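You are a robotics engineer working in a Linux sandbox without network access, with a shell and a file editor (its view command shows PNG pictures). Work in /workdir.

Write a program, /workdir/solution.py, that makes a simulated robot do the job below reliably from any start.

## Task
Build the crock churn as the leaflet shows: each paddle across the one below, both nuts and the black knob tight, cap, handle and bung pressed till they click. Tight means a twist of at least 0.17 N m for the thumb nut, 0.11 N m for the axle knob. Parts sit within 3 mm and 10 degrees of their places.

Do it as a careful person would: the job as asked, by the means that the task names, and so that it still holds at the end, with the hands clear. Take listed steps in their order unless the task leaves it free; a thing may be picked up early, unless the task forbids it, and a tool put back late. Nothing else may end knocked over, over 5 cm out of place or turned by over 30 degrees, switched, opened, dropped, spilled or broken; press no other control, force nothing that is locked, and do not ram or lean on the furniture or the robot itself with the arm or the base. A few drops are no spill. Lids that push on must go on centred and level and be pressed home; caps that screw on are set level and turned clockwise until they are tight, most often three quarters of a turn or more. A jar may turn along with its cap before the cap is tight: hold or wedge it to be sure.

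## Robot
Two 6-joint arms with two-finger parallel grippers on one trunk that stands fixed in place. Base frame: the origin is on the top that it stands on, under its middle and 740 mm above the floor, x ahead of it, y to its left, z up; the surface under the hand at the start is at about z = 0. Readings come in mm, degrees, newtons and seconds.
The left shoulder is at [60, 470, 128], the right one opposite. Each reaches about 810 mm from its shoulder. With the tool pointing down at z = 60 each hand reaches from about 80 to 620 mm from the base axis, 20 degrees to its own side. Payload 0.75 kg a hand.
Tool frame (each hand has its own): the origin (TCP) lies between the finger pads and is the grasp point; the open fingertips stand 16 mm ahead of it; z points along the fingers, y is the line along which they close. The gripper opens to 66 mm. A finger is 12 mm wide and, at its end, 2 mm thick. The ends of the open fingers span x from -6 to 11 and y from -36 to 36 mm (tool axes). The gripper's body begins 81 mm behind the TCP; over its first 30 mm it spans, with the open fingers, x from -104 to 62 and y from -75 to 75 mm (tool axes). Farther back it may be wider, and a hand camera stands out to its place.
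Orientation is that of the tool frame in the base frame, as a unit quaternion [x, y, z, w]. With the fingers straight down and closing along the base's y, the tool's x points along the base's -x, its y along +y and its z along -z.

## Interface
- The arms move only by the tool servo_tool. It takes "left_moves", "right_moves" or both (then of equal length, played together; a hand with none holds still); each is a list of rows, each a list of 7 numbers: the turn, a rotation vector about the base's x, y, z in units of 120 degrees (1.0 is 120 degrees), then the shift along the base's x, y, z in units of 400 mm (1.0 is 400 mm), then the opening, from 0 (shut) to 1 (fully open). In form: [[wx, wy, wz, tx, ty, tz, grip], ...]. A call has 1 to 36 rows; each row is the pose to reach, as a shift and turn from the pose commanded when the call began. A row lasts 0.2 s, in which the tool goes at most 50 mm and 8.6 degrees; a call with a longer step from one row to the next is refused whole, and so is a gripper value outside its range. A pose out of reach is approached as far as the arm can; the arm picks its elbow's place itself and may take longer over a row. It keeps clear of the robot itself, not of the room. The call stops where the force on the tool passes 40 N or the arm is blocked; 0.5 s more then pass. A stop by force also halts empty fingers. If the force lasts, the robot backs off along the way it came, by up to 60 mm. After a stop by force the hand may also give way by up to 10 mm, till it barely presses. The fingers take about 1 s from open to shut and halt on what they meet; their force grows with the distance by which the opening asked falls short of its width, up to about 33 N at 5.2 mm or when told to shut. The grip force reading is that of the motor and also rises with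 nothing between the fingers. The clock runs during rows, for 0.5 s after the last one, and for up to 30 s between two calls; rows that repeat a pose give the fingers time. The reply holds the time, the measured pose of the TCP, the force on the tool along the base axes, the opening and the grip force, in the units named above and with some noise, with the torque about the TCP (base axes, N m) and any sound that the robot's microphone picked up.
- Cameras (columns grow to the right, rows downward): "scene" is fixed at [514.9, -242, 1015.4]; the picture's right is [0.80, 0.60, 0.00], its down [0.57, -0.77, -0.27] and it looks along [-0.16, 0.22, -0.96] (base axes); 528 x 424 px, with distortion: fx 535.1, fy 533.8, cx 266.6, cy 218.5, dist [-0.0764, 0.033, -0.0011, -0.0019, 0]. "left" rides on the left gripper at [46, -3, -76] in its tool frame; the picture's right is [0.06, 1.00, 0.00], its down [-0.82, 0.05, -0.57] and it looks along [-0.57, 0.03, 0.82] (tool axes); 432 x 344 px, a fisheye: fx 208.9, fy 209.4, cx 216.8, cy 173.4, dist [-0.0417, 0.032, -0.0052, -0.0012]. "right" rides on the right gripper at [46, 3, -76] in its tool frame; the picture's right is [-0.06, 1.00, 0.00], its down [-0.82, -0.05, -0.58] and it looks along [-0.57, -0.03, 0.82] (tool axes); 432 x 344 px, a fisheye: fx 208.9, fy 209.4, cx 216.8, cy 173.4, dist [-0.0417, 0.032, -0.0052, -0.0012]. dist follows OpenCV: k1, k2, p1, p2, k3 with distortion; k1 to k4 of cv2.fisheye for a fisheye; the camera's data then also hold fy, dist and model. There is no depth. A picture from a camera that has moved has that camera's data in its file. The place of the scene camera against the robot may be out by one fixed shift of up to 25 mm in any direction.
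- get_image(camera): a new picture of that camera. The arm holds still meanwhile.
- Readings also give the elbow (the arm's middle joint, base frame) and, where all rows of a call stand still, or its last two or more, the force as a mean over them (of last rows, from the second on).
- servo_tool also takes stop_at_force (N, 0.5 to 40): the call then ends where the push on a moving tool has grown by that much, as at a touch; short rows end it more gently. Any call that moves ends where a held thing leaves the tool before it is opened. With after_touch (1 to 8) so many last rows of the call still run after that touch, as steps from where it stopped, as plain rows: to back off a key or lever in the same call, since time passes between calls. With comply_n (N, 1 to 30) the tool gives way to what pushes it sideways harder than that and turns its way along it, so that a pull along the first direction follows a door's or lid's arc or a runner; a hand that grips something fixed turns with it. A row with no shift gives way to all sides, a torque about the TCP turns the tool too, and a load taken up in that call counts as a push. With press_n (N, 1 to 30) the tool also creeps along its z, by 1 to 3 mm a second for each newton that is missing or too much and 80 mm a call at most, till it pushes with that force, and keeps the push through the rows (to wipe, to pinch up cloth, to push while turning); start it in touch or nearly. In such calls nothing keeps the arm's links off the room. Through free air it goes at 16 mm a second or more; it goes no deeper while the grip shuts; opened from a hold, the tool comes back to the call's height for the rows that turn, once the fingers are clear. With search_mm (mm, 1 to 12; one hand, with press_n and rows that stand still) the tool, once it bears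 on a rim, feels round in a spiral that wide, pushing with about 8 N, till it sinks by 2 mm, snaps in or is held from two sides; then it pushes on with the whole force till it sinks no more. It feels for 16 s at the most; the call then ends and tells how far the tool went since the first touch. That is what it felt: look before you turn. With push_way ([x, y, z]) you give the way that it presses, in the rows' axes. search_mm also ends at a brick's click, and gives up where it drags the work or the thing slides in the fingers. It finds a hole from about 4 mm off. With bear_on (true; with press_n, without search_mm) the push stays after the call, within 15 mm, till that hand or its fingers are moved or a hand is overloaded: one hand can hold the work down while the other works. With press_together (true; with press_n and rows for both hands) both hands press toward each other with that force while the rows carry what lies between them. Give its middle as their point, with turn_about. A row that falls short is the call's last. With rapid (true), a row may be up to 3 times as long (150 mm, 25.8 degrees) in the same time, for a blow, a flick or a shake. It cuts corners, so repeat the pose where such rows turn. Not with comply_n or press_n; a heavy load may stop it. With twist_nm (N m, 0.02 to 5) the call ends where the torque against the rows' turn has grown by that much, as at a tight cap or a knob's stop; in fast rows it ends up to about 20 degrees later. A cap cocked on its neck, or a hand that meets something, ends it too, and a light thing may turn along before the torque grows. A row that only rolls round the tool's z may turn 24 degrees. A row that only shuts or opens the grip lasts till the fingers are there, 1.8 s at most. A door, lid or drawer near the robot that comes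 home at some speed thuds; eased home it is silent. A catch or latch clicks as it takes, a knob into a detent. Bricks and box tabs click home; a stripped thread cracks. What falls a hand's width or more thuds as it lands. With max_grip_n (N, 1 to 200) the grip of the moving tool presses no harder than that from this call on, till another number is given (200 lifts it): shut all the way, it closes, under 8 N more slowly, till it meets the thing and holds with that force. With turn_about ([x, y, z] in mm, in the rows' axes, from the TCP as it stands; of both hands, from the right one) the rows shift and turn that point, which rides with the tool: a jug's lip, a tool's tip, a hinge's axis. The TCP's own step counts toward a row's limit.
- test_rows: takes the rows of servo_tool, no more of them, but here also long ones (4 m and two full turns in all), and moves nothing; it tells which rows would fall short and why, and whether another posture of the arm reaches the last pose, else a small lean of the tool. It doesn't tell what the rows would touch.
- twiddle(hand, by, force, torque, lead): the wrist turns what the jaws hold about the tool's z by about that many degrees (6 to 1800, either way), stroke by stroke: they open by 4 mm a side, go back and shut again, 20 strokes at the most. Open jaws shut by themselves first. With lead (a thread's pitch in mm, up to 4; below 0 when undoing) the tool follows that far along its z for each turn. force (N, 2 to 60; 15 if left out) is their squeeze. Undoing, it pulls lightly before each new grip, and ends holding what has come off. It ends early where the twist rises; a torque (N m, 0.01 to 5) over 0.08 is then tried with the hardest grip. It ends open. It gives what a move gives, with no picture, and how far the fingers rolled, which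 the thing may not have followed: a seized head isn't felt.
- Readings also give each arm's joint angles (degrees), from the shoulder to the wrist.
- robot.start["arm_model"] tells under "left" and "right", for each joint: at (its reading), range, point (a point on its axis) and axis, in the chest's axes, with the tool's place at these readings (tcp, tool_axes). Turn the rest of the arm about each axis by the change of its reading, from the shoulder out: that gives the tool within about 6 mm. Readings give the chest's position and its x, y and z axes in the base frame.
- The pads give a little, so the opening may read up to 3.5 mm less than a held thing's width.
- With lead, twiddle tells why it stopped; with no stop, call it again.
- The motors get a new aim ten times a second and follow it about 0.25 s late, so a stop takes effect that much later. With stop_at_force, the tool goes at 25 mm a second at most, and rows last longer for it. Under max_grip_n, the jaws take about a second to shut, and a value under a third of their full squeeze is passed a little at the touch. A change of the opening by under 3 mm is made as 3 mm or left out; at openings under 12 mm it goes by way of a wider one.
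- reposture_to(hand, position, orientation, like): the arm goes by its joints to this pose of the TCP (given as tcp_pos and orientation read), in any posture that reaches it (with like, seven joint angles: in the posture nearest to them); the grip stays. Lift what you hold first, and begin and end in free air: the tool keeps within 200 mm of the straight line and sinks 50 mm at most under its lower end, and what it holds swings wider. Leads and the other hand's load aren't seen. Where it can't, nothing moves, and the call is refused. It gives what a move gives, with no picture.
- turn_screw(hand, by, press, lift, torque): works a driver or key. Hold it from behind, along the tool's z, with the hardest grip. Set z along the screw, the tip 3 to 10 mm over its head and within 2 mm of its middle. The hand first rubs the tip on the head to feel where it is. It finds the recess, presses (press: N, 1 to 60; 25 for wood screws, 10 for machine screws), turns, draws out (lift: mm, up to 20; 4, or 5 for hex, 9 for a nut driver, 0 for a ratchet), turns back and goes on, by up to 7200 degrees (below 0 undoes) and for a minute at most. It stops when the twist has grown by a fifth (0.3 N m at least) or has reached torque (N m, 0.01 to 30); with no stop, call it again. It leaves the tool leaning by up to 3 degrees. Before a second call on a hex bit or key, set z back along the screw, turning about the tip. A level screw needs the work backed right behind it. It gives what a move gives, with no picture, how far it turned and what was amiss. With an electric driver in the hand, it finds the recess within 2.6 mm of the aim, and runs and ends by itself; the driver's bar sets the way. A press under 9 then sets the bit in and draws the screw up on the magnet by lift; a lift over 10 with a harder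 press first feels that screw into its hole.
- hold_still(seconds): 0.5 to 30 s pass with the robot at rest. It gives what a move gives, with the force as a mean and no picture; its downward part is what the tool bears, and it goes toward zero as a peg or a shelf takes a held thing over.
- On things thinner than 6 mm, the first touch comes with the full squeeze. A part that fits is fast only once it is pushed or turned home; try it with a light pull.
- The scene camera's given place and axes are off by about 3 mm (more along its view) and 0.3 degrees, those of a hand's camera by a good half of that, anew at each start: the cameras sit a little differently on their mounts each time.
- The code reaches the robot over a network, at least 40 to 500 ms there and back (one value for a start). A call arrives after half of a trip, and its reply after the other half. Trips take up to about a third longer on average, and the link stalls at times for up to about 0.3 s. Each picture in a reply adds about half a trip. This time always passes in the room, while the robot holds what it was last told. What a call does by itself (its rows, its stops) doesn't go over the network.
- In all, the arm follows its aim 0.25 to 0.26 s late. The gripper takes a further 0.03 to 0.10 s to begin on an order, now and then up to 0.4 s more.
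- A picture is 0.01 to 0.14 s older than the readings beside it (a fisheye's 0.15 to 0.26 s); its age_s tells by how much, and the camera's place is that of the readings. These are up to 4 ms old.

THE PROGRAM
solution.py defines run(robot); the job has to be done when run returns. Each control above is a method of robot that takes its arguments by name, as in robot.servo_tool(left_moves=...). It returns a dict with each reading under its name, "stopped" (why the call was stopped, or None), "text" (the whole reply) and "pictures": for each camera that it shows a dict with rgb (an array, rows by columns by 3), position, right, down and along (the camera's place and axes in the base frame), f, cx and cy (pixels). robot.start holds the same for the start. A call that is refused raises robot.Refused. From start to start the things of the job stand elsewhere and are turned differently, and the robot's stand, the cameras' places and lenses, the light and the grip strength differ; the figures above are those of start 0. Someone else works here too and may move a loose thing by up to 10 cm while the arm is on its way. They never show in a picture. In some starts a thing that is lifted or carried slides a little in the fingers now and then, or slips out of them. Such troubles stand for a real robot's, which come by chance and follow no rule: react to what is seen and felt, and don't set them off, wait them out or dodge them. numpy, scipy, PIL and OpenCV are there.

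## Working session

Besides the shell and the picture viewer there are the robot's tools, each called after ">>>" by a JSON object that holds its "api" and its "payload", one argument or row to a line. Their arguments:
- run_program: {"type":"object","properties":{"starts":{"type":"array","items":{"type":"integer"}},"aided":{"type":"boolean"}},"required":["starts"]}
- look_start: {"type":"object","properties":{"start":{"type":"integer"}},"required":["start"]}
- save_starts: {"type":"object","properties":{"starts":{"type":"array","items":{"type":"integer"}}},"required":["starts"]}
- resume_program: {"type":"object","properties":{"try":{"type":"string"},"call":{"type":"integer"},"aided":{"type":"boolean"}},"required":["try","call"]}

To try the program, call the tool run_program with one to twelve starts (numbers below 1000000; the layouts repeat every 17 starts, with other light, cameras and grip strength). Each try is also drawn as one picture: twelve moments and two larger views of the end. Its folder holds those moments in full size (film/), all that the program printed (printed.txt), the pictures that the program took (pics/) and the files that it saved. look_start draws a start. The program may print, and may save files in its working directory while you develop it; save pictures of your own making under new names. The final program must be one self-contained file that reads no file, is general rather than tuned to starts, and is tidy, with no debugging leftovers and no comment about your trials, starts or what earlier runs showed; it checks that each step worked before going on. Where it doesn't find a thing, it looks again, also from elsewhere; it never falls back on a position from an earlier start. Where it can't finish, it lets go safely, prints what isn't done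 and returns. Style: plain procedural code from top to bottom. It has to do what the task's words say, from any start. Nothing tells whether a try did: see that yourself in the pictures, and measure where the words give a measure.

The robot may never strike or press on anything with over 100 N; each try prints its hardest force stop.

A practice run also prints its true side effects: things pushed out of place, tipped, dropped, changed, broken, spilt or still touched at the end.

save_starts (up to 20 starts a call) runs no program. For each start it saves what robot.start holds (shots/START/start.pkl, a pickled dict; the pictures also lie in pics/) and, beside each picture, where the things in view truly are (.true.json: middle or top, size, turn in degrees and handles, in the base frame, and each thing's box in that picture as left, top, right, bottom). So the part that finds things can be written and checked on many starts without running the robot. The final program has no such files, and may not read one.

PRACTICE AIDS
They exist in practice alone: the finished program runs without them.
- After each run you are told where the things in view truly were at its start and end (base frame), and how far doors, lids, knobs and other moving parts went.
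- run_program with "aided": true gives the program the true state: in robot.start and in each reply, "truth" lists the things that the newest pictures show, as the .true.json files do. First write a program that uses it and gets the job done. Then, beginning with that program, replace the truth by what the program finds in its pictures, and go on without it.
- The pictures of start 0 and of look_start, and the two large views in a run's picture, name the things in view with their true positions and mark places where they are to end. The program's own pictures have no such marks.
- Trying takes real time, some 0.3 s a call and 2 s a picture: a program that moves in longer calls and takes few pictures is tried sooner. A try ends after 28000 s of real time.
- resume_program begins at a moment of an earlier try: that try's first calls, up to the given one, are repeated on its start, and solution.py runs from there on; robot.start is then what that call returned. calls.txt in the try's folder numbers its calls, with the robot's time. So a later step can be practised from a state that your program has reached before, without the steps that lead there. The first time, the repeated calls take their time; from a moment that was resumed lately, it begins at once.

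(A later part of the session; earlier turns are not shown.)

```bash
cd /workdir && cat src/10_motion.py src/20_vision.py
```

```text
from itertools import product

import numpy as np
from numpy.linalg import inv
import cv2
from scipy.spatial.transform import Rotation

HANDS = ('left', 'right')
UP = np.array([0., 0., 1.])
LINK_TO_TOOL = np.array([[0., 0, 1], [0, 1, 0], [-1, 0, 0]])
STICTION = np.radians([.33, .7, .45, .25, .2, .35])      # first guess of each joint's dead band
STIFFNESS = 160                                         # of shoulder and elbow, in N m a radian
S = {}                                                  # all that is known about this job


class Trouble(Exception):
    pass


def turn(w):
    return Rotation.from_rotvec(w).as_matrix()


def rotvec(R):
    return Rotation.from_matrix(R).as_rotvec()


def about(axis, a):
    c, s = np.cos(a), np.sin(a)
    i, j = (axis + 1) % 3, (axis + 2) % 3
    R = np.eye(3)
    R[i, i], R[i, j], R[j, i], R[j, j] = c, -s, s, c
    return R


def wrap(a, period=2 * np.pi):
    return (a + period / 2) % period - period / 2


def norm(v):
    return float(np.linalg.norm(v))


def first(pair):
    return pair[0]


def new_arm(start, hand):
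    model = start['arm_model'][hand]
    pts = np.array(model['point']) + start['chest position']
    tcp = np.array(model['tcp']) + start['chest position']
    S[hand] = dict(shoulder=pts[1], links=(norm(pts[3] - pts[1]), norm(pts[5] - pts[3]), norm(tcp - pts[5])),
                   grip=1., held=None, rest=None, lost=True, lag=np.column_stack([np.zeros(6), STICTION]),
                   lag_cov=np.array([np.diag([.015, d * .3]) ** 2 for d in STICTION]))
    S[hand]['q'] = S[hand]['aim'] = joints(hand, *read_pose(start, hand))


def read_pose(reply, hand):
    return np.array(reply[hand + '_tcp_pos'], float), Rotation.from_quat(reply[hand + '_orientation']).as_matrix()


def chain(hand, q):
    """Elbow, wrist, TCP and tool axes for the angles: azimuth, lift, bend, twist, pitch, roll."""
    upper, fore, tool = S[hand]['links']
    R = about(2, q[0]) @ about(1, -q[1])
    elbow = S[hand]['shoulder'] + upper * R[:, 0]
    R = R @ about(1, q[2])
    wrist = elbow + fore * R[:, 0]
    R = R @ about(0, q[3]) @ about(1, q[4]) @ about(0, q[5])
    return elbow, wrist, wrist + tool * R[:, 0], R @ LINK_TO_TOOL


def joints(hand, p, R):
    """Inverse of chain; a place out of reach gives a straight arm."""
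    upper, fore, tool = S[hand]['links']
    w = p - tool * R[:, 2] - S[hand]['shoulder']
    d = min(norm(w), upper + fore - 1e-3)
    azimuth = np.arctan2(w[1], w[0])
    lift = np.arctan2(w[2], np.hypot(w[0], w[1])) + np.arccos((upper ** 2 + d ** 2 - fore ** 2) / (2 * upper * d))
    bend = np.arccos((d ** 2 - upper ** 2 - fore ** 2) / (2 * upper * fore))
    W = (about(2, azimuth) @ about(1, bend - lift)).T @ R @ LINK_TO_TOOL.T
    return np.array([azimuth, lift, bend, np.arctan2(W[1, 0], -W[2, 0]), np.arccos(np.clip(W[0, 0], -1, 1)),
                     np.arctan2(W[0, 1], W[0, 2])])


def note(reply):
    S['reply'] = reply
    S['clicked'] = S.get('clicked') or any(word in str(reply.get('heard')) for word in ('click', 'snap'))
    for hand in HANDS:
        S[hand].update(q=joints(hand, *read_pose(reply, hand)), gap=reply[hand + '_finger_gap'])
    return reply


def fell_short(reply):
    return bool(reply['stopped']) or any('out of reach' in key for key in reply)


def grips_it(hand):
    width = S[hand]['held']['shape']['width']
    return S[hand]['gap'] > max(width - 6, .6 * width)


def send(hand, aims, grips=None, **options):
    """Play joint aims as rows, in as many calls as they need."""
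    arm = S[hand]
    grips = [arm['grip']] * len(aims) if grips is None else grips
    rows, (p0, R0) = [], chain(hand, arm['aim'])[2:]
    for i, (aim, grip) in enumerate(zip(aims, grips)):
        p, R = chain(hand, aim)[2:]
        rows.append([*(rotvec(R @ R0.T) / np.radians(120)).tolist(), *((p - p0) / 400).tolist(), float(grip)])
        if i == len(aims) - 1 or len(rows) == 36 or np.abs(rows[-1][:6]).max() > .8:
            reply = note(S['robot'].servo_tool(**{hand + '_moves': rows}, **options))
            arm['aim'], arm['grip'], rows, p0, R0 = aim, grip, [], p, R
            if fell_short(reply):
                lose_aim(hand)
                break
    if arm['held'] and not grips_it(hand):
        raise Trouble('the %s slipped out of the fingers' % arm['held']['name'])
    return reply


def lose_aim(hand):
    """After a call that moved the aim by itself, it is known only roughly until the next reposture."""
    S[hand].update(aim=S[hand]['q'].copy(), lost=True, rest=None)


def reposture(hand, q):
    """Go by the joints to q, in free air. From then on the commanded pose is known exactly."""
    arm = S[hand]
    aim = q + arm['lag'][:, 0]
    p, R = chain(hand, aim)[2:]
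    reply = note(S['robot'].reposture_to(hand=hand, position=p.tolist(), orientation=Rotation.from_matrix(R).as_quat().tolist()))
    arm['aim'], arm['lost'], arm['rest'] = aim, False, None
    if fell_short(reply):
        lose_aim(hand)
    return reply


def learn_lag(hand, lag, way, travel):
    """A moving joint trails its aim by an offset plus a dead band; keep both up to date."""
    arm = S[hand]
    if np.abs(lag - arm['lag'][:, 0] - way * arm['lag'][:, 1]).max() > np.radians(2.2):
        return
    for j in range(6):
        cov = arm['lag_cov'][j]
        cov += np.diag([2e-4 + (.003, .04, .04, .003, .005, .003)[j] * travel, 1e-4 + .002 * travel]) ** 2
        if way[j]:
            H = np.array([1., way[j]])
            gain = cov @ H / (H @ cov @ H + 1.6e-3 ** 2)
            arm['lag'][j] += gain * (lag[j] - H @ arm['lag'][j])
            cov -= np.outer(gain, H @ cov)
    arm['lag'][:, 0] = np.clip(arm['lag'][:, 0], -.045, .045)
    arm['lag'][:, 1] = np.clip(arm['lag'][:, 1], .3 * STICTION, 2 * STICTION)


def follow(hand, path, learn=True, grip=None, shift=0., **options):
    """Take the joints along a path, leading each by its dead band in the way it is to go, then ease the lead."""
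    arm = S[hand]
    start = arm['q']
    lead, at, way, aims, arm['rest'] = arm['aim'] - start + shift, start.copy(), np.zeros(6), [], None
    for q in path:
        moves = np.abs(q - at) > np.radians([.03, .03, .05, .1, .1, .15])
        way[moves] = np.sign(q - at)[moves]
        at[moves] = q[moves]
        lead[moves] = (arm['lag'][:, 0] + way * arm['lag'][:, 1])[moves]
        aims.append(at + lead)
    aims = spaced(hand, aims)
    aims += aims[-1:] * 2 + [aims[-1] - .7 * way * arm['lag'][:, 1]]
    reply = send(hand, aims, None if grip is None else [grip] * len(aims), **options)
    if learn and not arm['lost']:
        learn_lag(hand, aims[-2] - arm['q'], way * (np.abs(arm['q'] - start) > np.array([.012, .012, .012, .004, .004, .004])), np.abs(path[-1] - start)[1:3].max())
    return reply


def spaced(hand, aims):
    """Put in more rows where a step would be too long."""
    out, last = [], S[hand]['aim']
    for aim in aims:
        (p0, R0), (p1, R1) = chain(hand, last)[2:], chain(hand, aim)[2:]
        n = int(max(norm(p1 - p0) / 46, np.degrees(norm(rotvec(R1 @ R0.T))) / 8.2)) + 1
        out += [last + (aim - last) * (i + 1) / n for i in range(n)]
        last = aim
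    return out


def eased(n):
    parts = np.ones(n) if n < 3 else np.r_[.5, np.ones(n - 1), .5]
    return np.cumsum(parts) / parts.sum()


def line(hand, q0, q1, step):
    """Joint path that takes the TCP straight from q0 to q1, easing in and out."""
    (p0, R0), (p1, R1) = chain(hand, q0)[2:], chain(hand, q1)[2:]
    swing = max(abs(q1[5] - q0[5] - q1[0] + q0[0]), norm(rotvec(R1 @ R0.T)))
    n = int(max(norm(p1 - p0) / step, np.degrees(swing) / 7.5)) + 1
    return [joints(hand, p0 + f * (p1 - p0), chain(hand, q0 + f * (q1 - q0))[3]) for f in eased(n)]


def arc(hand, q0, q1, step):
    """Joint path on which all joints turn evenly."""
    ends = [chain(hand, q0 + f * (q1 - q0))[2:] for f in np.linspace(0, 1, 7)]
    n = max(max(norm(b[0] - a[0]) / step, np.degrees(norm(rotvec(b[1] @ a[1].T))) / 7.5) for a, b in zip(ends, ends[1:]))
    return [q0 + f * (q1 - q0) for f in eased(int(6 * n) + 1)]


# ---------------------------------------------------------------- pictures and edge fits

def pose(p=(0, 0, 0), R=np.eye(3)):
    T = np.eye(4)
    T[:3, :3], T[:3, 3] = R, p
    return T


def flat(x=0., y=0., z=0., yaw=0.):
    return pose((x, y, z), about(2, yaw))


def apply(T, P):
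    return np.asarray(P, float) @ T[:3, :3].T + T[:3, 3]


def yaw_of(T):
    return np.arctan2(T[1, 0], T[0, 0])


def nudged(T, d):
    """T shifted by d[:3] and turned by d[3:], both in its own axes."""
    return T @ pose(d[:3], turn(d[3:]))


def apart(A, B):
    """The nudge that takes A to B."""
    D = inv(A) @ B
    return np.r_[D[:3, 3], rotvec(D[:3, :3])]


def camera_pose(pic):
    return pose(pic['position'], Rotation.from_matrix(np.column_stack([pic['right'], pic['down'], pic['along']])).as_matrix())


def pixels(view, X):
    """Pixels of points given in the camera's axes."""
    k, x, y, z = view['dist'], X[..., 0], X[..., 1], X[..., 2]
    if view['model'] == 'fisheye':
        r = np.hypot(x, y) + 1e-9
        t = np.arctan2(r, z)
        t2 = t * t
        s = t * (1 + t2 * (k[0] + t2 * (k[1] + t2 * (k[2] + t2 * k[3])))) / r
        a, b = x * s, y * s
    else:
        x, y = x / z, y / z
        r = x * x + y * y
        s = 1 + r * (k[0] + r * (k[1] + r * k[4]))
        a, b = x * s + 2 * k[2] * x * y + k[3] * (r + 2 * x * x), y * s + k[2] * (r + 2 * y * y) + 2 * k[3] * x * y
    return np.stack([view['f'] * a + view['cx'], view['fy'] * b + view['cy']], -1)


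def sample(image, uv, how=cv2.INTER_LINEAR):
    uv = np.asarray(uv, np.float32)
    if uv.ndim == 2:
        return sample(image, uv[None], how)[0] if len(uv) else np.zeros((0,) + image.shape[2:])
    return cv2.remap(image, uv[..., 0], uv[..., 1], how)


def as_view(pic):
    """A picture with masks of where the lens shows anything, and of where the light washes all out."""
    lit = cv2.blur(pic['rgb'].max(2), (5, 5)) > 6
    v, u = np.indices(lit.shape)
    out = np.hypot(u - pic['cx'], v - pic['cy'])
    clear = (out < np.percentile(out[lit], 99.5) - 4) | (pic['model'] != 'fisheye')
    clear[:4] = clear[-4:] = clear[:, :4] = clear[:, -4:] = False
    washed = cv2.erode(pic['rgb'].min(2), np.ones((5, 5))) > 243
    return dict(pic, image=pic['rgb'].astype(np.float32), clear=clear.astype(np.uint8), washed=washed.astype(np.uint8))


def finger_lines(gap, side):
    """Corners of a finger's outline as its camera sees it: outer ridge, tip, inner edge."""
    return np.array([(15.7, 17.7, -20), (8.5, 2.3, 16), (8.5, 0, 16), (-1.15, 0, 16), (-18.5, 4.9, -30)]) * (1, side, 1) + (
        0, side * gap / 2, 0)


def hide_fingers(view, mount, gap):
    for side in (-1, 1):
        c = finger_lines(gap, side)
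        c = np.vstack([c[0] + (8, side * 70, -12), c[0] + (8, side * 3, -12), c, c[4] + (c[4] - c[3]) * .9])
        uv = pixels(view, apply(inv(mount), np.vstack([np.linspace(a, b, 6) for a, b in zip(c, c[1:])])))
        far = view['cx'] + side * 400
        uv = np.vstack([(far, uv[0, 1]), uv, (uv[-1, 0], 400), (far, 400)]).round().astype(np.int32)
        cv2.fillPoly(view['clear'], [uv], 0)
        cv2.polylines(view['clear'], [uv], True, 0, 5)


def rod(r, z0, z1, x=0., y=0., bore=0., rims=2):
    return dict(at=np.array([x, y]), r=r, z=(z0, z1), bore=bore, rims=rims)


def block(hx, hy, z0, z1, x=0., y=0.):
    return dict(at=np.array([x, y]), half=np.array([hx, hy]), z=(z0, z1))


def ring(r, z, x=0., y=0.):
    """Edge points of a level circle: place and tangent."""
    a = np.linspace(0, 2 * np.pi, int(8 + 2.2 * r), endpoint=False)
    return np.column_stack([x + r * np.cos(a), y + r * np.sin(a), z + 0 * a, -np.sin(a), np.cos(a), 0 * a])


def stroke(a, b):
    a, b = np.array(a, float), np.array(b, float)
    n = max(1, int(norm(b - a) / 2.6))
    return np.column_stack([a + np.outer((np.arange(n) + .5) / n, b - a), np.tile((b - a) / norm(b - a), (n, 1))])


def frame(hx, hy, z, x=0., y=0.):
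    c = [(x + i * hx, y + j * hy, z) for i, j in ((-1, -1), (1, -1), (1, 1), (-1, 1))]
    return np.vstack([stroke(c[i - 1], c[i]) for i in range(4)])


def shaded(solids, P, eye):
    """Which of the points P the solids hide from the eye."""
    D, out = eye - P + 1e-9, np.zeros(len(P), bool)
    for s in solids:
        ends = (np.array([s['z'][0] + .15, s['z'][1] - .15])[:, None] - P[:, 2]) / D[:, 2]
        t0, t1 = np.maximum(ends.min(0), 0), np.minimum(ends.max(0), 1)
        p, d = P[:, :2] - s['at'], D[:, :2]
        if 'r' in s:
            nearest = np.clip(-(p * d).sum(1) / (d * d).sum(1), t0, t1)
            far = [np.hypot(*(p + t[:, None] * d).T) for t in (nearest, t0, t1)]
            out |= (t0 < t1) & (far[0] < s['r'] - .15) & (np.maximum(far[1], far[2]) > s['bore'] + .15 * (s['bore'] > 0))
        else:
            ends = (np.array([-1, 1])[:, None, None] * (s['half'] - .15) - p) / d
            out |= np.maximum(t0, ends.min(0).max(1)) < np.minimum(t1, ends.max(0).min(1))
    return out


def outline(shape, eye, uprights=slice(1, None, 2)):
    """The edges of a shape that can be seen from the eye, in the shape's own axes; upright ones are thinned out."""
    if 'rest' in shape:
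        E = outline(shape['of'], apply(inv(shape['rest']), eye), slice(None))
        return np.column_stack([apply(shape['rest'], E[:, :3]), E[:, 3:] @ shape['rest'][:3, :3].T])
    edges = list(shape.get('marks', []))
    for s in shape['solids']:
        (x, y), (z0, z1) = s['at'], s['z']
        if 'r' in s:
            edges += [ring(s['r'], z, x, y) for z in s['z'][:s['rims']]] + ([ring(s['bore'], z1, x, y)] if s['bore'] else [])
            d = eye[:2] - s['at']
            sides = [np.arctan2(d[1], d[0]) + i * np.arccos(s['r'] / norm(d)) for i in (-1, 1) if norm(d) > 1.2 * s['r']]
            corners = [s['at'] + s['r'] * np.array([np.cos(a), np.sin(a)]) for a in sides]
        else:
            edges += [frame(*s['half'], z, x, y) for z in s['z']]
            corners = [s['at'] + s['half'] * (i, j) for i in (-1, 1) for j in (-1, 1)]
        edges += [stroke((*c, z0), (*c, z1))[uprights] for c in corners]
    E = np.vstack(edges)
    return E[~shaded(shape['solids'] + shape.get('unseen', []), E[:, :3], eye)]


def seen_edges(view, shape, T, others=()):
    """Edge points of a shape at T (camera axes) that nothing hides, with their pixels and normals in the picture."""
    E = outline(shape, inv(T)[:3, 3])
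    for other, U in others:
        E = E[~shaded(other['solids'] + other.get('unseen', []), apply(inv(U) @ T, E[:, :3]), inv(U)[:3, 3])]
    uv = pixels(view, apply(T, E[:, :3]))
    along = pixels(view, apply(T, E[:, :3] + .1 * E[:, 3:])) - uv
    normal = along[:, ::-1] * (1, -1) / (np.linalg.norm(along, axis=1)[:, None] + 1e-12)
    ok = sample(view['clear'], uv, cv2.INTER_NEAREST) > 0
    return E[ok, :3], uv[ok], normal[ok]


def nearest_edges(view, uv, normal, reach):
    """How far along each normal the picture's edge lies, and how strong it is."""
    s = np.arange(-np.ceil(reach) - 1, np.ceil(reach) + 1.1, .5)
    line = uv[:, None] + s[:, None] * normal[:, None]
    side = .8 * normal[:, None, ::-1] * (1, -1)
    profile = sum(sample(view['image'], line + i * side, cv2.INTER_CUBIC) for i in (-1, 0, 1)) / 3
    g = np.linalg.norm(profile[:, 2:] - profile[:, :-2], axis=2)
    peak = (g[:, 1:-1] >= g[:, :-2]) & (g[:, 1:-1] > g[:, 2:])
    worth = np.where(peak, np.sqrt(g[:, 1:-1]) * np.exp(-.5 * (s[2:-2] / reach) ** 2), 0)
    i, k = worth.argmax(1) + 1, np.arange(len(uv))
    a, b, c = g[k, i - 1], g[k, i], g[k, i + 1]
    return s[i + 1] + .25 * np.clip((a - c) / (a - 2 * b + c - 1e-9), -2, 2), b * (worth.max(1) > 0)


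def fit(view, shape, T, spread, others=(), reaches=(4, 3, 2, 1.5, 1.2), prior=None):
    """Fit a shape to the picture from T (camera axes). spread is how far it may be from the prior pose, per
    axis of nudged. Gives the pose, what the picture tells about it, and the share of its edges that were met;
    washed-out ones count in part."""
    prior = T if prior is None else prior
    stiff = np.diag(1 / np.square(spread)) if np.ndim(spread) == 1 else inv(spread)
    for reach in reaches:
        P, uv, normal = seen_edges(view, shape, T, others)
        if len(P) < 8:
            return T, np.zeros((6, 6)), 0.
        off, strength = nearest_edges(view, uv, normal, reach)
        J = np.column_stack([((pixels(view, apply(nudged(T, d), P)) - uv) * normal).sum(1) / 1e-3 for d in np.eye(6) * 1e-3])
        d, back = np.zeros(6), apart(T, prior)
        for _ in range(6):
            w = np.clip((strength - 5) / 25, 0, 1) / (1 + ((off - J @ d) / (.25 * reach)) ** 2) / .5 ** 2
            told = J.T @ (J * w[:, None])
            d = np.linalg.solve(told + stiff, J.T @ (w * off) + stiff @ back)
        T = nudged(T, d)
    met = np.clip((strength - 5) / 10, 0, 1) * np.exp(-.5 * ((off - J @ d) / .6) ** 2)
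    met = np.maximum(met, .4 * sample(view['washed'], uv, cv2.INTER_NEAREST))
    return T, told, float(met.sum() / (len(met) + 5))


def ortho(view, C, centre, half, step):
    """The picture laid on the level plane through centre, and where it is clear. Rows run along y."""
    g = np.arange(-half, half + 1) * step
    X = apply(inv(C), centre + np.stack([*np.meshgrid(g, g), np.zeros((len(g), len(g)))], -1))
    uv = pixels(view, X)
    return sample(view['image'], uv), sample(view['clear'], uv, cv2.INTER_NEAREST) * (X[..., 2] > 0)


def tiles(T, half, radius):
    """The middles of squares, at most radius from middle to edge, that cover a rectangle round T."""
    return apply(T, [(x, y, 0) for x, y in product(*[np.linspace(-h, h, 2 * int(h / radius) + 3)[1::2] for h in half])])


def search(view, C, shape, guess, radius, yaws, most=3):
    """The likeliest places of an upright shape within radius of the guess, by the run of its edges."""
    eye, centre = C[:3, 3], guess[:3, 3] + shape['face'] * UP
    grain = norm(eye - centre) / view['f']
    step = max(.8 * grain, shape['size'] / 45)
    kernels = []
    for yaw in yaws:
        T = flat(*guess[:3, 3], yaw)
        E = outline(shape, apply(inv(T), eye))
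        a, b = [(eye + (P - eye) * (centre[2] - eye[2]) / (P[:, 2:] - eye[2]) - centre)[:, :2] / step
                for P in (apply(T, E[:, :3]), apply(T, E[:, :3] + E[:, 3:]))]
        kernels.append((a.round().astype(int), np.round(np.arctan2(*(b - a).T[::-1]) * 12 / np.pi).astype(int) % 12))
    n, rim = int(radius / step) + 1, max(np.abs(k[0]).max() for k in kernels)
    image, clear = ortho(view, C, centre, n + rim, step)
    gx, gy = [cv2.Sobel(image, cv2.CV_32F, *d) * grain / step / 8 for d in ((1, 0), (0, 1))]
    c, s = (gy * gy - gx * gx).sum(2), -2 * (gx * gy).sum(2)
    runs = [np.sqrt(np.maximum(c * np.cos(a) + s * np.sin(a) - .5 * np.hypot(c, s), 0) * 2) for a in np.arange(12) * np.pi / 6]
    runs = [np.where(clear, g / (g + 10), .2).astype(np.float32) for g in runs]
    score = np.array([sum(runs[k][rim + y:rim + y + 2 * n + 1, rim + x:rim + x + 2 * n + 1] for (x, y), k in zip(*kernel))
                      / len(kernel[1]) for kernel in kernels])
    best, found = score.max(0), []
    for _ in range(most):
        y, x = np.unravel_index(best.argmax(), best.shape)
        if best[y, x] > 0:
            found.append((float(best[y, x]), flat(*(guess[:3, 3] + step * np.array([x - n, y - n, 0])),
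                                                  yaws[score[:, y, x].argmax()])))
        cv2.circle(best, (int(x), int(y)), int(10 / step) + 1, 0, -1)
    return found
```

```bash
cd /workdir && cat src/70_build.py src/80_run.py
```

```text
# ---------------------------------------------------------------- putting the parts together

# How far these may shift within the churn.
PLAY = dict(shaft=np.array([.3, .3, .1, .02, .02, .02]), wheel=np.array([.5, .5, .3, .01, .01, .1]))


def new_job(name, on, rel, entry, level, clear, finish=None, lean=6, falls=(0,), twist=0.):
    """A part's seat is at rel on another. Counted from there, it meets its seat's mouth at the height entry,
    is surely in below level, and is free of everything at clear."""
    return dict(locals(), costs={}, thing=None, turn=0., fall=0, dropped=False, finished=False)


def seat(job):
    return where(part(job['on'])) @ job['rel']


def over(thing, job, height):
    """The tool's pose with the held thing so high over its seat."""
    return seat(job) @ flat(z=height, yaw=job['turn']) @ inv(thing['pose'])


def height_of(thing, job):
    return (inv(seat(job)) @ where(thing))[2, 3]


def plan_way(thing, job):
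    """Straight to its seat if that is easy enough, else by way of a better spot, as a tumbled part has to go.
    The shaft cannot stand by itself."""
    direct = plan_direct(thing, where(thing), job)
    if 'then' in thing['shape']:
        return plan_relay(thing, job)
    relay = plan_relay(thing, job) if direct['cost'] > 60 and thing['name'] != 'shaft' else direct
    return relay if relay['cost'] < direct['cost'] else direct


def choose(job):
    """The nearest part for a job that can be grasped, and the way to do it; at need, closer past the leaflet."""
    things = sorted(lying(job['name']), key=lambda t: (t is not job['thing'], norm((where(t) - seat(job))[:2, 3])))
    for slack, thing in product((0, 5, 10, 15), things):
        S['slack'] = slack
        way = plan_way(thing, job)
        if np.isfinite(way['cost']):
            return thing, way
    S['slack'] = 0
    raise Trouble('no hand can get at the %s' % job['name'])


def fetch(job, todo):
    """Get a part for the job into a hand that can put it in."""
    for _ in range(6):
        job['thing'], way = choose(job)
        if job['name'] == 'plate' and 'spot' not in way:
            inspect(as_built(job), [way['hand']])
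        if take_up(job['thing'], way):
            if 'spot' not in way:
                return job.update(turn=way['turn'], fall=way['fall'])
            set_down(job['thing'], job, way['spot'])
            if 'then' in way['shape']:
                survey(todo)
    raise Trouble('no hand can bring the %s to its place' % job['name'])


def see_churn(view, radius=0):
    if see_landmark(view, radius) < GOOD:
        raise Trouble('the churn is not where it was')


def make_sure_it_fits(thing, job):
    hand, T = thing['hand'], over(thing, job, job['fall'])
    points = apply(T, hand_points(S[hand]['gap']))
    if not (can_reach(hand, T) and can_reach(hand, over(thing, job, job['clear'] + 8))) or room(points, obstacles(thing, seat(job))) < -1:
        raise Trouble('the %s sits askew in the fingers' % thing['name'])


def sight(thing, job, radius=0):
    """Look at the held thing and at its seat, both in one picture; only the plate hides all that is under it."""
    view = look(thing['hand'])
    mind_held(view, thing, SLIP / 2)
    if thing['name'] != 'plate':
        see_churn(view, radius)
    if job['on'] in PLAY:
        see_built(view, part(job['on']), PLAY[job['on']])
    make_sure_it_fits(thing, job)


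def hover(thing, job):
    """Hold the thing just over its seat's mouth."""
    settle(thing['hand'], over(thing, job, job['entry']), thing['pose'][:3, 3], job['clear'] - job['entry'] + 8)


def touch(thing, job, dx, dy):
    """Lower the thing at its seat's mouth, so far aside along the tool's axes, and farther if it seems to be going in.
    Gives the height at which it stops."""
    hand = thing['hand']
    T = pose(tool(hand)[:3, :3] @ (dx, dy, 0)) @ over(thing, job, job['entry'])
    dip(hand, T, thing['pose'][:3, 3], -7, free=False)
    if job['level'] <= height_of(thing, job) < job['entry'] - 1.5:
        dip(hand, T, thing['pose'][:3, 3], -11, free=False)
    return height_of(thing, job)


def engage(thing, job):
    """Bring the thing and get it past the mouth of its seat; where it stands on the rim, look and try beside."""
    hand, S['clicked'] = thing['hand'], False
    loosen(1.5)
    make_sure_it_fits(thing, job)
    travel(hand, over(thing, job, max(job['clear'] + 28, 122 - seat(job)[2, 3])))
    sight(thing, job, 20)
    hover(thing, job)
    for dx, dy in ((0, 0), (0, 0), (1.1, 0), (-1.1, 0), (0, 1.1), (0, -1.1), (0, 0), (2, 0), (-2, 0)):
        sight(thing, job)
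        hover(thing, job)
        if touch(thing, job, dx, dy) < job['level']:
            return
        dip(hand, over(thing, job, job['entry']), thing['pose'][:3, 3], job['clear'] - job['entry'] + 10, 5)
        loosen(1)
    raise Trouble('the %s does not go on' % thing['name'])


def release(thing, job, height=0.):
    hand = thing['hand']
    let_go(thing, 'built', seat(job) @ flat(z=height, yaw=job['turn']), thing['shape']['width'] + 8)
    rise(hand, job['clear'] - job['fall'] + 20, 12)


def slide_home(thing, job):
    hand = thing['hand']
    go(hand, raised(tool(hand), (job['fall'] or -3) - height_of(thing, job)), 5, learn=False)
    if job['on'] == 'crock' and height_of(thing, job) > 6:
        raise Trouble('the %s sticks on its way down' % thing['name'])
    release(thing, job)


def roll(hand, by, step=22):
    """Roll the tool about the pads' middle by so many degrees, clockwise from behind. Gives the torque it ends with."""
    arm, n = S[hand], int(abs(by) / step) + 1
    p, R = chain(hand, arm['aim'])[2:]
    axis, pivot = R[:, 2], R[:, 0] * PINCH[0]
    rows = [[*(axis * by / 120 * (i + 1) / n).tolist(), 0, 0, 0, arm['grip']] for i in range(n)]
    reply = note(S['robot'].servo_tool(**{hand + '_moves': rows}, turn_about=pivot.tolist()))
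    Q = turn(axis * np.radians(by))
    arm['aim'] = joints(hand, p + pivot - Q @ pivot, Q @ R)
    if fell_short(reply):
        lose_aim(hand)
    return -np.array(reply[hand + '_wrist_torque']) @ axis


def mesh_home(thing, job):
    """Where the wheel's teeth stand on the pinion's, rock it till it sinks."""
    hand = thing['hand']
    go(hand, raised(tool(hand), -3 - height_of(thing, job)), 4, learn=False)
    for by in (6, -12, 18, -24, 30, -36, 42):
        if height_of(thing, job) < 5:
            break
        roll(hand, by, 4)
    go(hand, over(thing, job, -3), 3, learn=False)
    release(thing, job)


def astray(thing):
    """How far the pads' middle is off a part's axis."""
    return norm((apply(tool(thing['hand']), PINCH) - where(thing)[:3, 3])[:2])


def wind_back(thing):
    """Lift the open fingers and roll them back as far as they go. Gives what the wrist's friction reads on the way."""
    hand = thing['hand']
    if S[hand]['lost'] or astray(thing) > 3.5:
        rise(hand, 30)
    else:
        dip(hand, tool(hand), PINCH, 5)
    if S[hand]['lost']:
        reposture(hand, S[hand]['q'])
    by = -155 - np.degrees(S[hand]['aim'][5])
    n = int(abs(by) / 109) + 1
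    return [-roll(hand, by / n) for _ in range(n) if by < -10]


def straddle(thing, job):
    """Set the open fingers evenly round a part that sits on its thread."""
    hand = thing['hand']
    loosen(1.5)
    view = look(hand)
    see_churn(view)
    thing['pose'] = inv(base()) @ seat(job) @ flat(z=height_of(thing, job))
    if see_built(view, thing, np.array([1.5, 1.5, 1.5, .02, .02, .01])) < GOOD - .12:
        raise Trouble('the %s is not on its thread' % thing['name'])
    T = pose(np.r_[where(thing)[:2, 3], seat(job)[2, 3] + 10], about(2, yaw_of(tool(hand))) @ about(0, np.pi)) @ pose(-PINCH)
    off = apart(tool(hand), T)
    if astray(thing) > 3.5 or off[2] > 12 or norm(off[3:]) > np.radians(2.2):
        rise(hand, max(18 - off[2], 1))
        settle(hand, T, PINCH, 10)
    elif astray(thing) > 1.1 or off[2] < 4:
        dip(hand, T, PINCH, max(off[2], 3) + 5)
    lower(hand, T)


def spin(thing, friction, caught):
    """One quick stroke with a light grip, bearing down till the thread has caught; false if it met resistance."""
    hand = thing['hand']
    set_jaws(hand, 0, max_grip_n=11)
    if not caught:
        bear_down(hand, 3.5)
    for _ in range(4):
        if roll(hand, 76) - friction > .13 or S[hand]['lost'] or astray(thing) > 4:
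            return False
    return True


def tighten(thing, twist, friction):
    """One stroke in small steps with the hardest grip; true once the twist is reached."""
    hand, felt, hard = thing['hand'], [0, 0], 0
    set_jaws(hand, 0)
    while S[hand]['aim'][5] < 2.6 and not S[hand]['lost'] and hard < 10 and astray(thing) < 5:
        felt.append(roll(hand, 3 if felt[-1] > .075 else 11) - friction)
        hard += felt[-1] > .1
        if min(felt[-2:]) > twist or felt[-1] > twist + .07:
            return True
    return False


def screw_home(thing, job):
    hand, gap = thing['hand'], thing['shape']['width'] + 13
    if thing['state'] == 'held':
        let_go(thing, 'built', seat(job) @ flat(z=height_of(thing, job)), gap)
    else:
        use(hand)
        travel(hand, raised(where(thing), 40) @ inv(grasp(thing['shape'], heading(hand, where(thing)[:3, 3]) + np.pi / 2, 0)), gap / 66)
    friction, free = [], True
    for stroke_count in range(16):
        friction += wind_back(thing)
        straddle(thing, job)
        if abs(wrap(yaw_of(base()) - yaw_of(S['stood']))) > np.radians(25):
            raise Trouble('the crock turns along with the %s' % thing['name'])
        if free and height_of(thing, job) > 1.7:
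            free, tight = spin(thing, np.median(friction or [.12]), stroke_count > 0), False
        else:
            free, tight = True, tighten(thing, job['twist'], np.median(friction or [.12]))
        set_jaws(hand, gap, max_grip_n=200)
        if tight:
            return rise(hand, 30)
    raise Trouble('the %s does not get tight' % thing['name'])


def bear_down(hand, force):
    """Lead shoulder and elbow so that the tool bears straight down with about that force; the wrist keeps its aim."""
    arm = S[hand]
    lever = np.array([chain(hand, arm['q'] + e)[2][2] - chain(hand, arm['q'])[2][2] for e in np.eye(6)[1:3] * 1e-5]) / 1e-2
    aim = arm['aim'].copy()
    aim[1:3] = arm['q'][1:3] + arm['lag'][1:3, 0] - force * lever / STIFFNESS
    return send(hand, spaced(hand, list(np.linspace(arm['aim'], aim, 5)[1:])) + [aim] * 2)


def press(hand, most, way):
    """Bear down ever harder, till it clicks, the force reads most, or the tool has sunk by more than the way."""
    floor = tool(hand)[2, 3] - way
    for force in range(4, most + 3, 3):
        reply = bear_down(hand, force)
        if S['clicked'] or reply['stopped'] or reply[hand + '_wrist_force'][2] > most or tool(hand)[2, 3] < floor:
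            break
    bear_down(hand, 0)


def poke(thing, job):
    """Press on a part's top with the shut fingertips of the hand that gets there best."""
    points, world, P = hand_points(0), obstacles(thing), apply(where(thing), thing['shape']['top'] * UP)
    ways = [(hand, pointing(heading(hand, P) + swing, 0)) for hand in HANDS for swing in np.radians(range(-90, 91, 30))]
    hand, R = min(ways, key=lambda way: pose_cost(way[0], pose(P, way[1]) @ pose(-TIP), points, world, 30) + 15 * (way[0] != thing['hand']))
    use(hand)
    travel(hand, pose(P + 25 * UP, R) @ pose(-TIP), grip=.6)
    loosen(1.5)
    view = look(hand)
    see_churn(view, 8)
    if see_built(view, thing, np.array([1.5, 1.5, 1, .07, .07, .01])) < GOOD or height_of(thing, job) > job['level'] + 2:
        raise Trouble('the %s does not stand in its seat' % thing['name'])
    set_jaws(hand, 0)
    T = pose(apply(where(thing), thing['shape']['top'] * UP), R) @ pose(-TIP)
    settle(hand, T, TIP, 10)
    dip(hand, T, TIP, -4, free=False)
    if norm((tool(hand) - T)[:3, 3]) < 6:
        press(hand, 33, 10)
    rise(hand, 25)


def press_home(thing, job):
    """Press a part in, first in the fingers and then, harder, with their tips, till it clicks."""
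    if thing['state'] == 'held':
        dip(thing['hand'], over(thing, job, 0), thing['pose'][:3, 3], -2, free=False)
        press(thing['hand'], 9, 8)
        release(thing, job, max(height_of(thing, job), 0))
    for _ in range(2):
        if not S['clicked']:
            poke(thing, job)
    if not S['clicked']:
        raise Trouble('the %s does not click' % thing['name'])
    thing['pose'] = inv(base()) @ seat(job)


def inspect(thing, hands, least=150):
    """Look at a part of the churn from close above."""
    view = look_at(apply(where(thing), thing['shape']['top'] * UP), hands, least)
    loosen(1.5)
    (see_landmark if thing['name'] == 'plate' else see_churn)(view, 8)
    return view


def as_built(job):
    return new_thing(job['name'], inv(base()) @ seat(job) @ flat(yaw=job['turn']), 'built')


def find_stud(job):
    """Measure where a nut's stud stands in the plate's hole, which leaves it a little play."""
    crock = part('crock')
    crock['pose'] = flat()
    view = inspect(as_built(job), HANDS)
    T, score = measure(view, crock, np.array([.6, .6, .1, .001, .001, .008]), learn=False, reaches=(3, 2, 1.5, 1.2))
    off = (inv(base()) @ T @ job['rel'] - job['rel'])[:2, 3]
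    if score > GOOD:
        crock['pose'] = flat(*off / max(1, norm(off) / 1.2))


def cover(view, plate, job):
    """From now on the plate stands for the churn; find the shaft against it."""
    S['landmark'], plate['pose'] = plate, job['rel']
    see_landmark(view, 8)
    part('shaft')['pose'] = flat(z=8, yaw=wrap(yaw_of(S['top paddle']['pose']), np.pi / 2))
    see_built(view, part('shaft'), PLAY['shaft'])


def is_home(thing, job, height=5):
    off = apart(seat(job) @ flat(yaw=job['turn']), where(thing))
    return norm(off[:2]) < (7 if job['on'] in PLAY else 4) and -5 < off[2] < height and norm(off[3:5]) * thing['shape']['size'] < 4


def check(thing, job):
    """Make sure that a part sits in its place."""
    view = inspect(thing, [thing['hand']])
    if see_built(view, thing, np.array([1, 1, 2.5, .01, .01, .1])) < GOOD or not is_home(thing, job):
        raise Trouble('the %s is not in its place' % thing['name'])
    if thing['name'] == 'paddle':
        S['top paddle'] = thing
    if thing['name'] == 'plate':
        cover(view, thing, job)


def jobs():
    return ([new_job('shaft', 'crock', flat(z=8), 14, 11, 14, slide_home, 18)]
            + [new_job('paddle', 'shaft', flat(z=19.5 + 13 * i, yaw=i * np.pi / 2), 78.5 - 13 * i, 75 - 13 * i, 88.5 - 13 * i,
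                       slide_home, falls=range(0, 41, 5)) for i in range(4)]
            + [new_job('plate', 'crock', flat(z=84.5), 20, 17, 32, slide_home, 18)]
            + [new_job('nut', 'crock', flat(x, 0, 95), 9, 7.5, 9, screw_home, 0, twist=.22) for x in (-70, 70)]
            + [new_job('pinion', 'shaft', flat(z=87), 10, 6.8, 21, slide_home),
               new_job('cap', 'shaft', flat(z=100), 8, 5.5, 8, press_home),
               new_job('wheel', 'plate', flat(0, 45.5, 10), 21, 18, 31, mesh_home),
               new_job('knob', 'plate', flat(0, 45.5, 33.3), 8, 6.6, 8, screw_home, 0, twist=.16),
               new_job('handle', 'wheel', flat(0, 23.7, 8), 12.5, 9.5, 26, press_home),
               new_job('bung', 'plate', flat(0, -37.1, 13.5), 8, 8.2, 8, press_home)])


# ---------------------------------------------------------------- the whole job, and what to do when a step fails

def free_hands(job):
    """Put down or let go of what the hands have, and lift them clear."""
    for hand in HANDS:
        arm, thing = S[hand], S[hand]['held']
        if thing and grips_it(hand):
            set_down(thing, job, thing['origin'])
        elif thing:
            arm['held'], thing['state'] = None, 'lying'
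        if tool(hand)[2, 3] < 220:
            set_jaws(hand, max(arm['gap'], SHAPES[job['name']]['width'] + 10) * (arm['gap'] > 3), max_grip_n=200)
            rise(hand, 45)


def look_at_seat(job):
    """The best match of the part on its seat, at any height, with its score."""
    home = as_built(job)
    view = inspect(home, HANDS, 190)
    things = [dict(home, pose=raised(home['pose'], height)) for height in np.arange(0, job['entry'] + 5, 5)]
    return max(((see_built(view, thing, np.array([1.5, 1.5, 2.5, .05, .05, .15])), thing) for thing in things), key=first)


def recover(job, todo, doubt_arms):
    """After trouble, find out where the part has got to: onto its seat, or somewhere on the board."""
    thing = job['thing'] or {}
    hand = thing.get('hand')
    was_held = thing.get('state') == 'held' and grips_it(hand)
    if was_held and thing['name'] == 'shaft':
        return rise(hand, 20)
    free_hands(job)
    if doubt_arms:
        for side in HANDS:
            calibrate(side)
    job['dropped'] |= doubt_arms or (hand is not None and not was_held)
    if was_held or not thing:
        return
    thing['state'] = 'lying'
    S['things'] = [t for t in S['things'] if t is not thing]
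    score, found = look_at_seat(job) if hand else (0, None)
    if score < SURE + .15:
        survey(todo)
        others = lying(job['name'])
        if score < GOOD or len(others) == [j['name'] for j in todo].count(job['name']) and min(t['score'] for t in others) > score:
            job['finished'] = False
            return
    job['thing'] = dict(found, hand=hand)
    S['things'].append(job['thing'])
    resumable = job['finish'] in (screw_home, press_home) and is_home(found, job, job['level'] + 2)
    if not is_home(found, job):
        job['finished'] = False
    if not (resumable or is_home(found, job) or job['finish'] is press_home and S['clicked']):
        job['thing'].update(state='lying', pose=inv(board()) @ upright(where(found), where(found)[2, 3]))


def put_in(job, todo):
    """Fetch a job's part, put it in and check it; a part that is on its seat already is only finished."""
    if job['thing'] is None or job['thing']['state'] == 'lying':
        if not lying(job['name']):
            survey(todo)
        if not lying(job['name']):
            raise Trouble('the %s cannot be found' % job['name'])
        if job['name'] == 'nut':
            find_stud(job)
        fetch(job, todo)
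    thing = job['thing']
    if thing['state'] == 'held':
        engage(thing, job)
    if not job['finished'] and (thing['state'] == 'held' or job['finish'] in (screw_home, press_home)):
        job['finish'](thing, job)
    job['finished'] = True
    check(thing, job)


def insist(job, todo):
    """Do a job, with a few fresh tries after trouble; true if it is done."""
    for attempt in range(8):
        try:
            if attempt:
                recover(job, todo, attempt == 3)
            put_in(job, todo)
            return True
        except (Trouble, S['robot'].Refused) as trouble:
            print('Trouble with the %s: %s.' % (job['name'], trouble))
    return False


def withdraw(job):
    """Leave the hands empty and clear. What cannot be put back is lowered where it is till it touches."""
    try:
        free_hands(job)
    except (Trouble, S['robot'].Refused):
        for hand in HANDS:
            thing, S[hand]['held'] = S[hand]['held'], None
            if thing:
                go(hand, raised(tool(hand), (board() - where(thing))[2, 3]), 8, learn=False, stop_at_force=20)
                let_go(thing, 'lying', where(thing), 66)
                rise(hand, 60)


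def run(robot):
    S.clear()
    S.update(robot=robot, slack=0)
    todo = jobs()
    for hand in HANDS:
        new_arm(robot.start, hand)
    note(robot.start)
    try:
        get_bearings(robot.start)
        while todo and insist(todo[0], todo):
            todo.pop(0)
        if todo:
            withdraw(todo[0])
        for hand in HANDS:
            park(hand)
    except (Trouble, robot.Refused) as trouble:
        print('Stopped: %s.' % trouble)
    print('Not done: %s.' % ', '.join(job['name'] for job in todo) if todo else 'The churn is built.')
```

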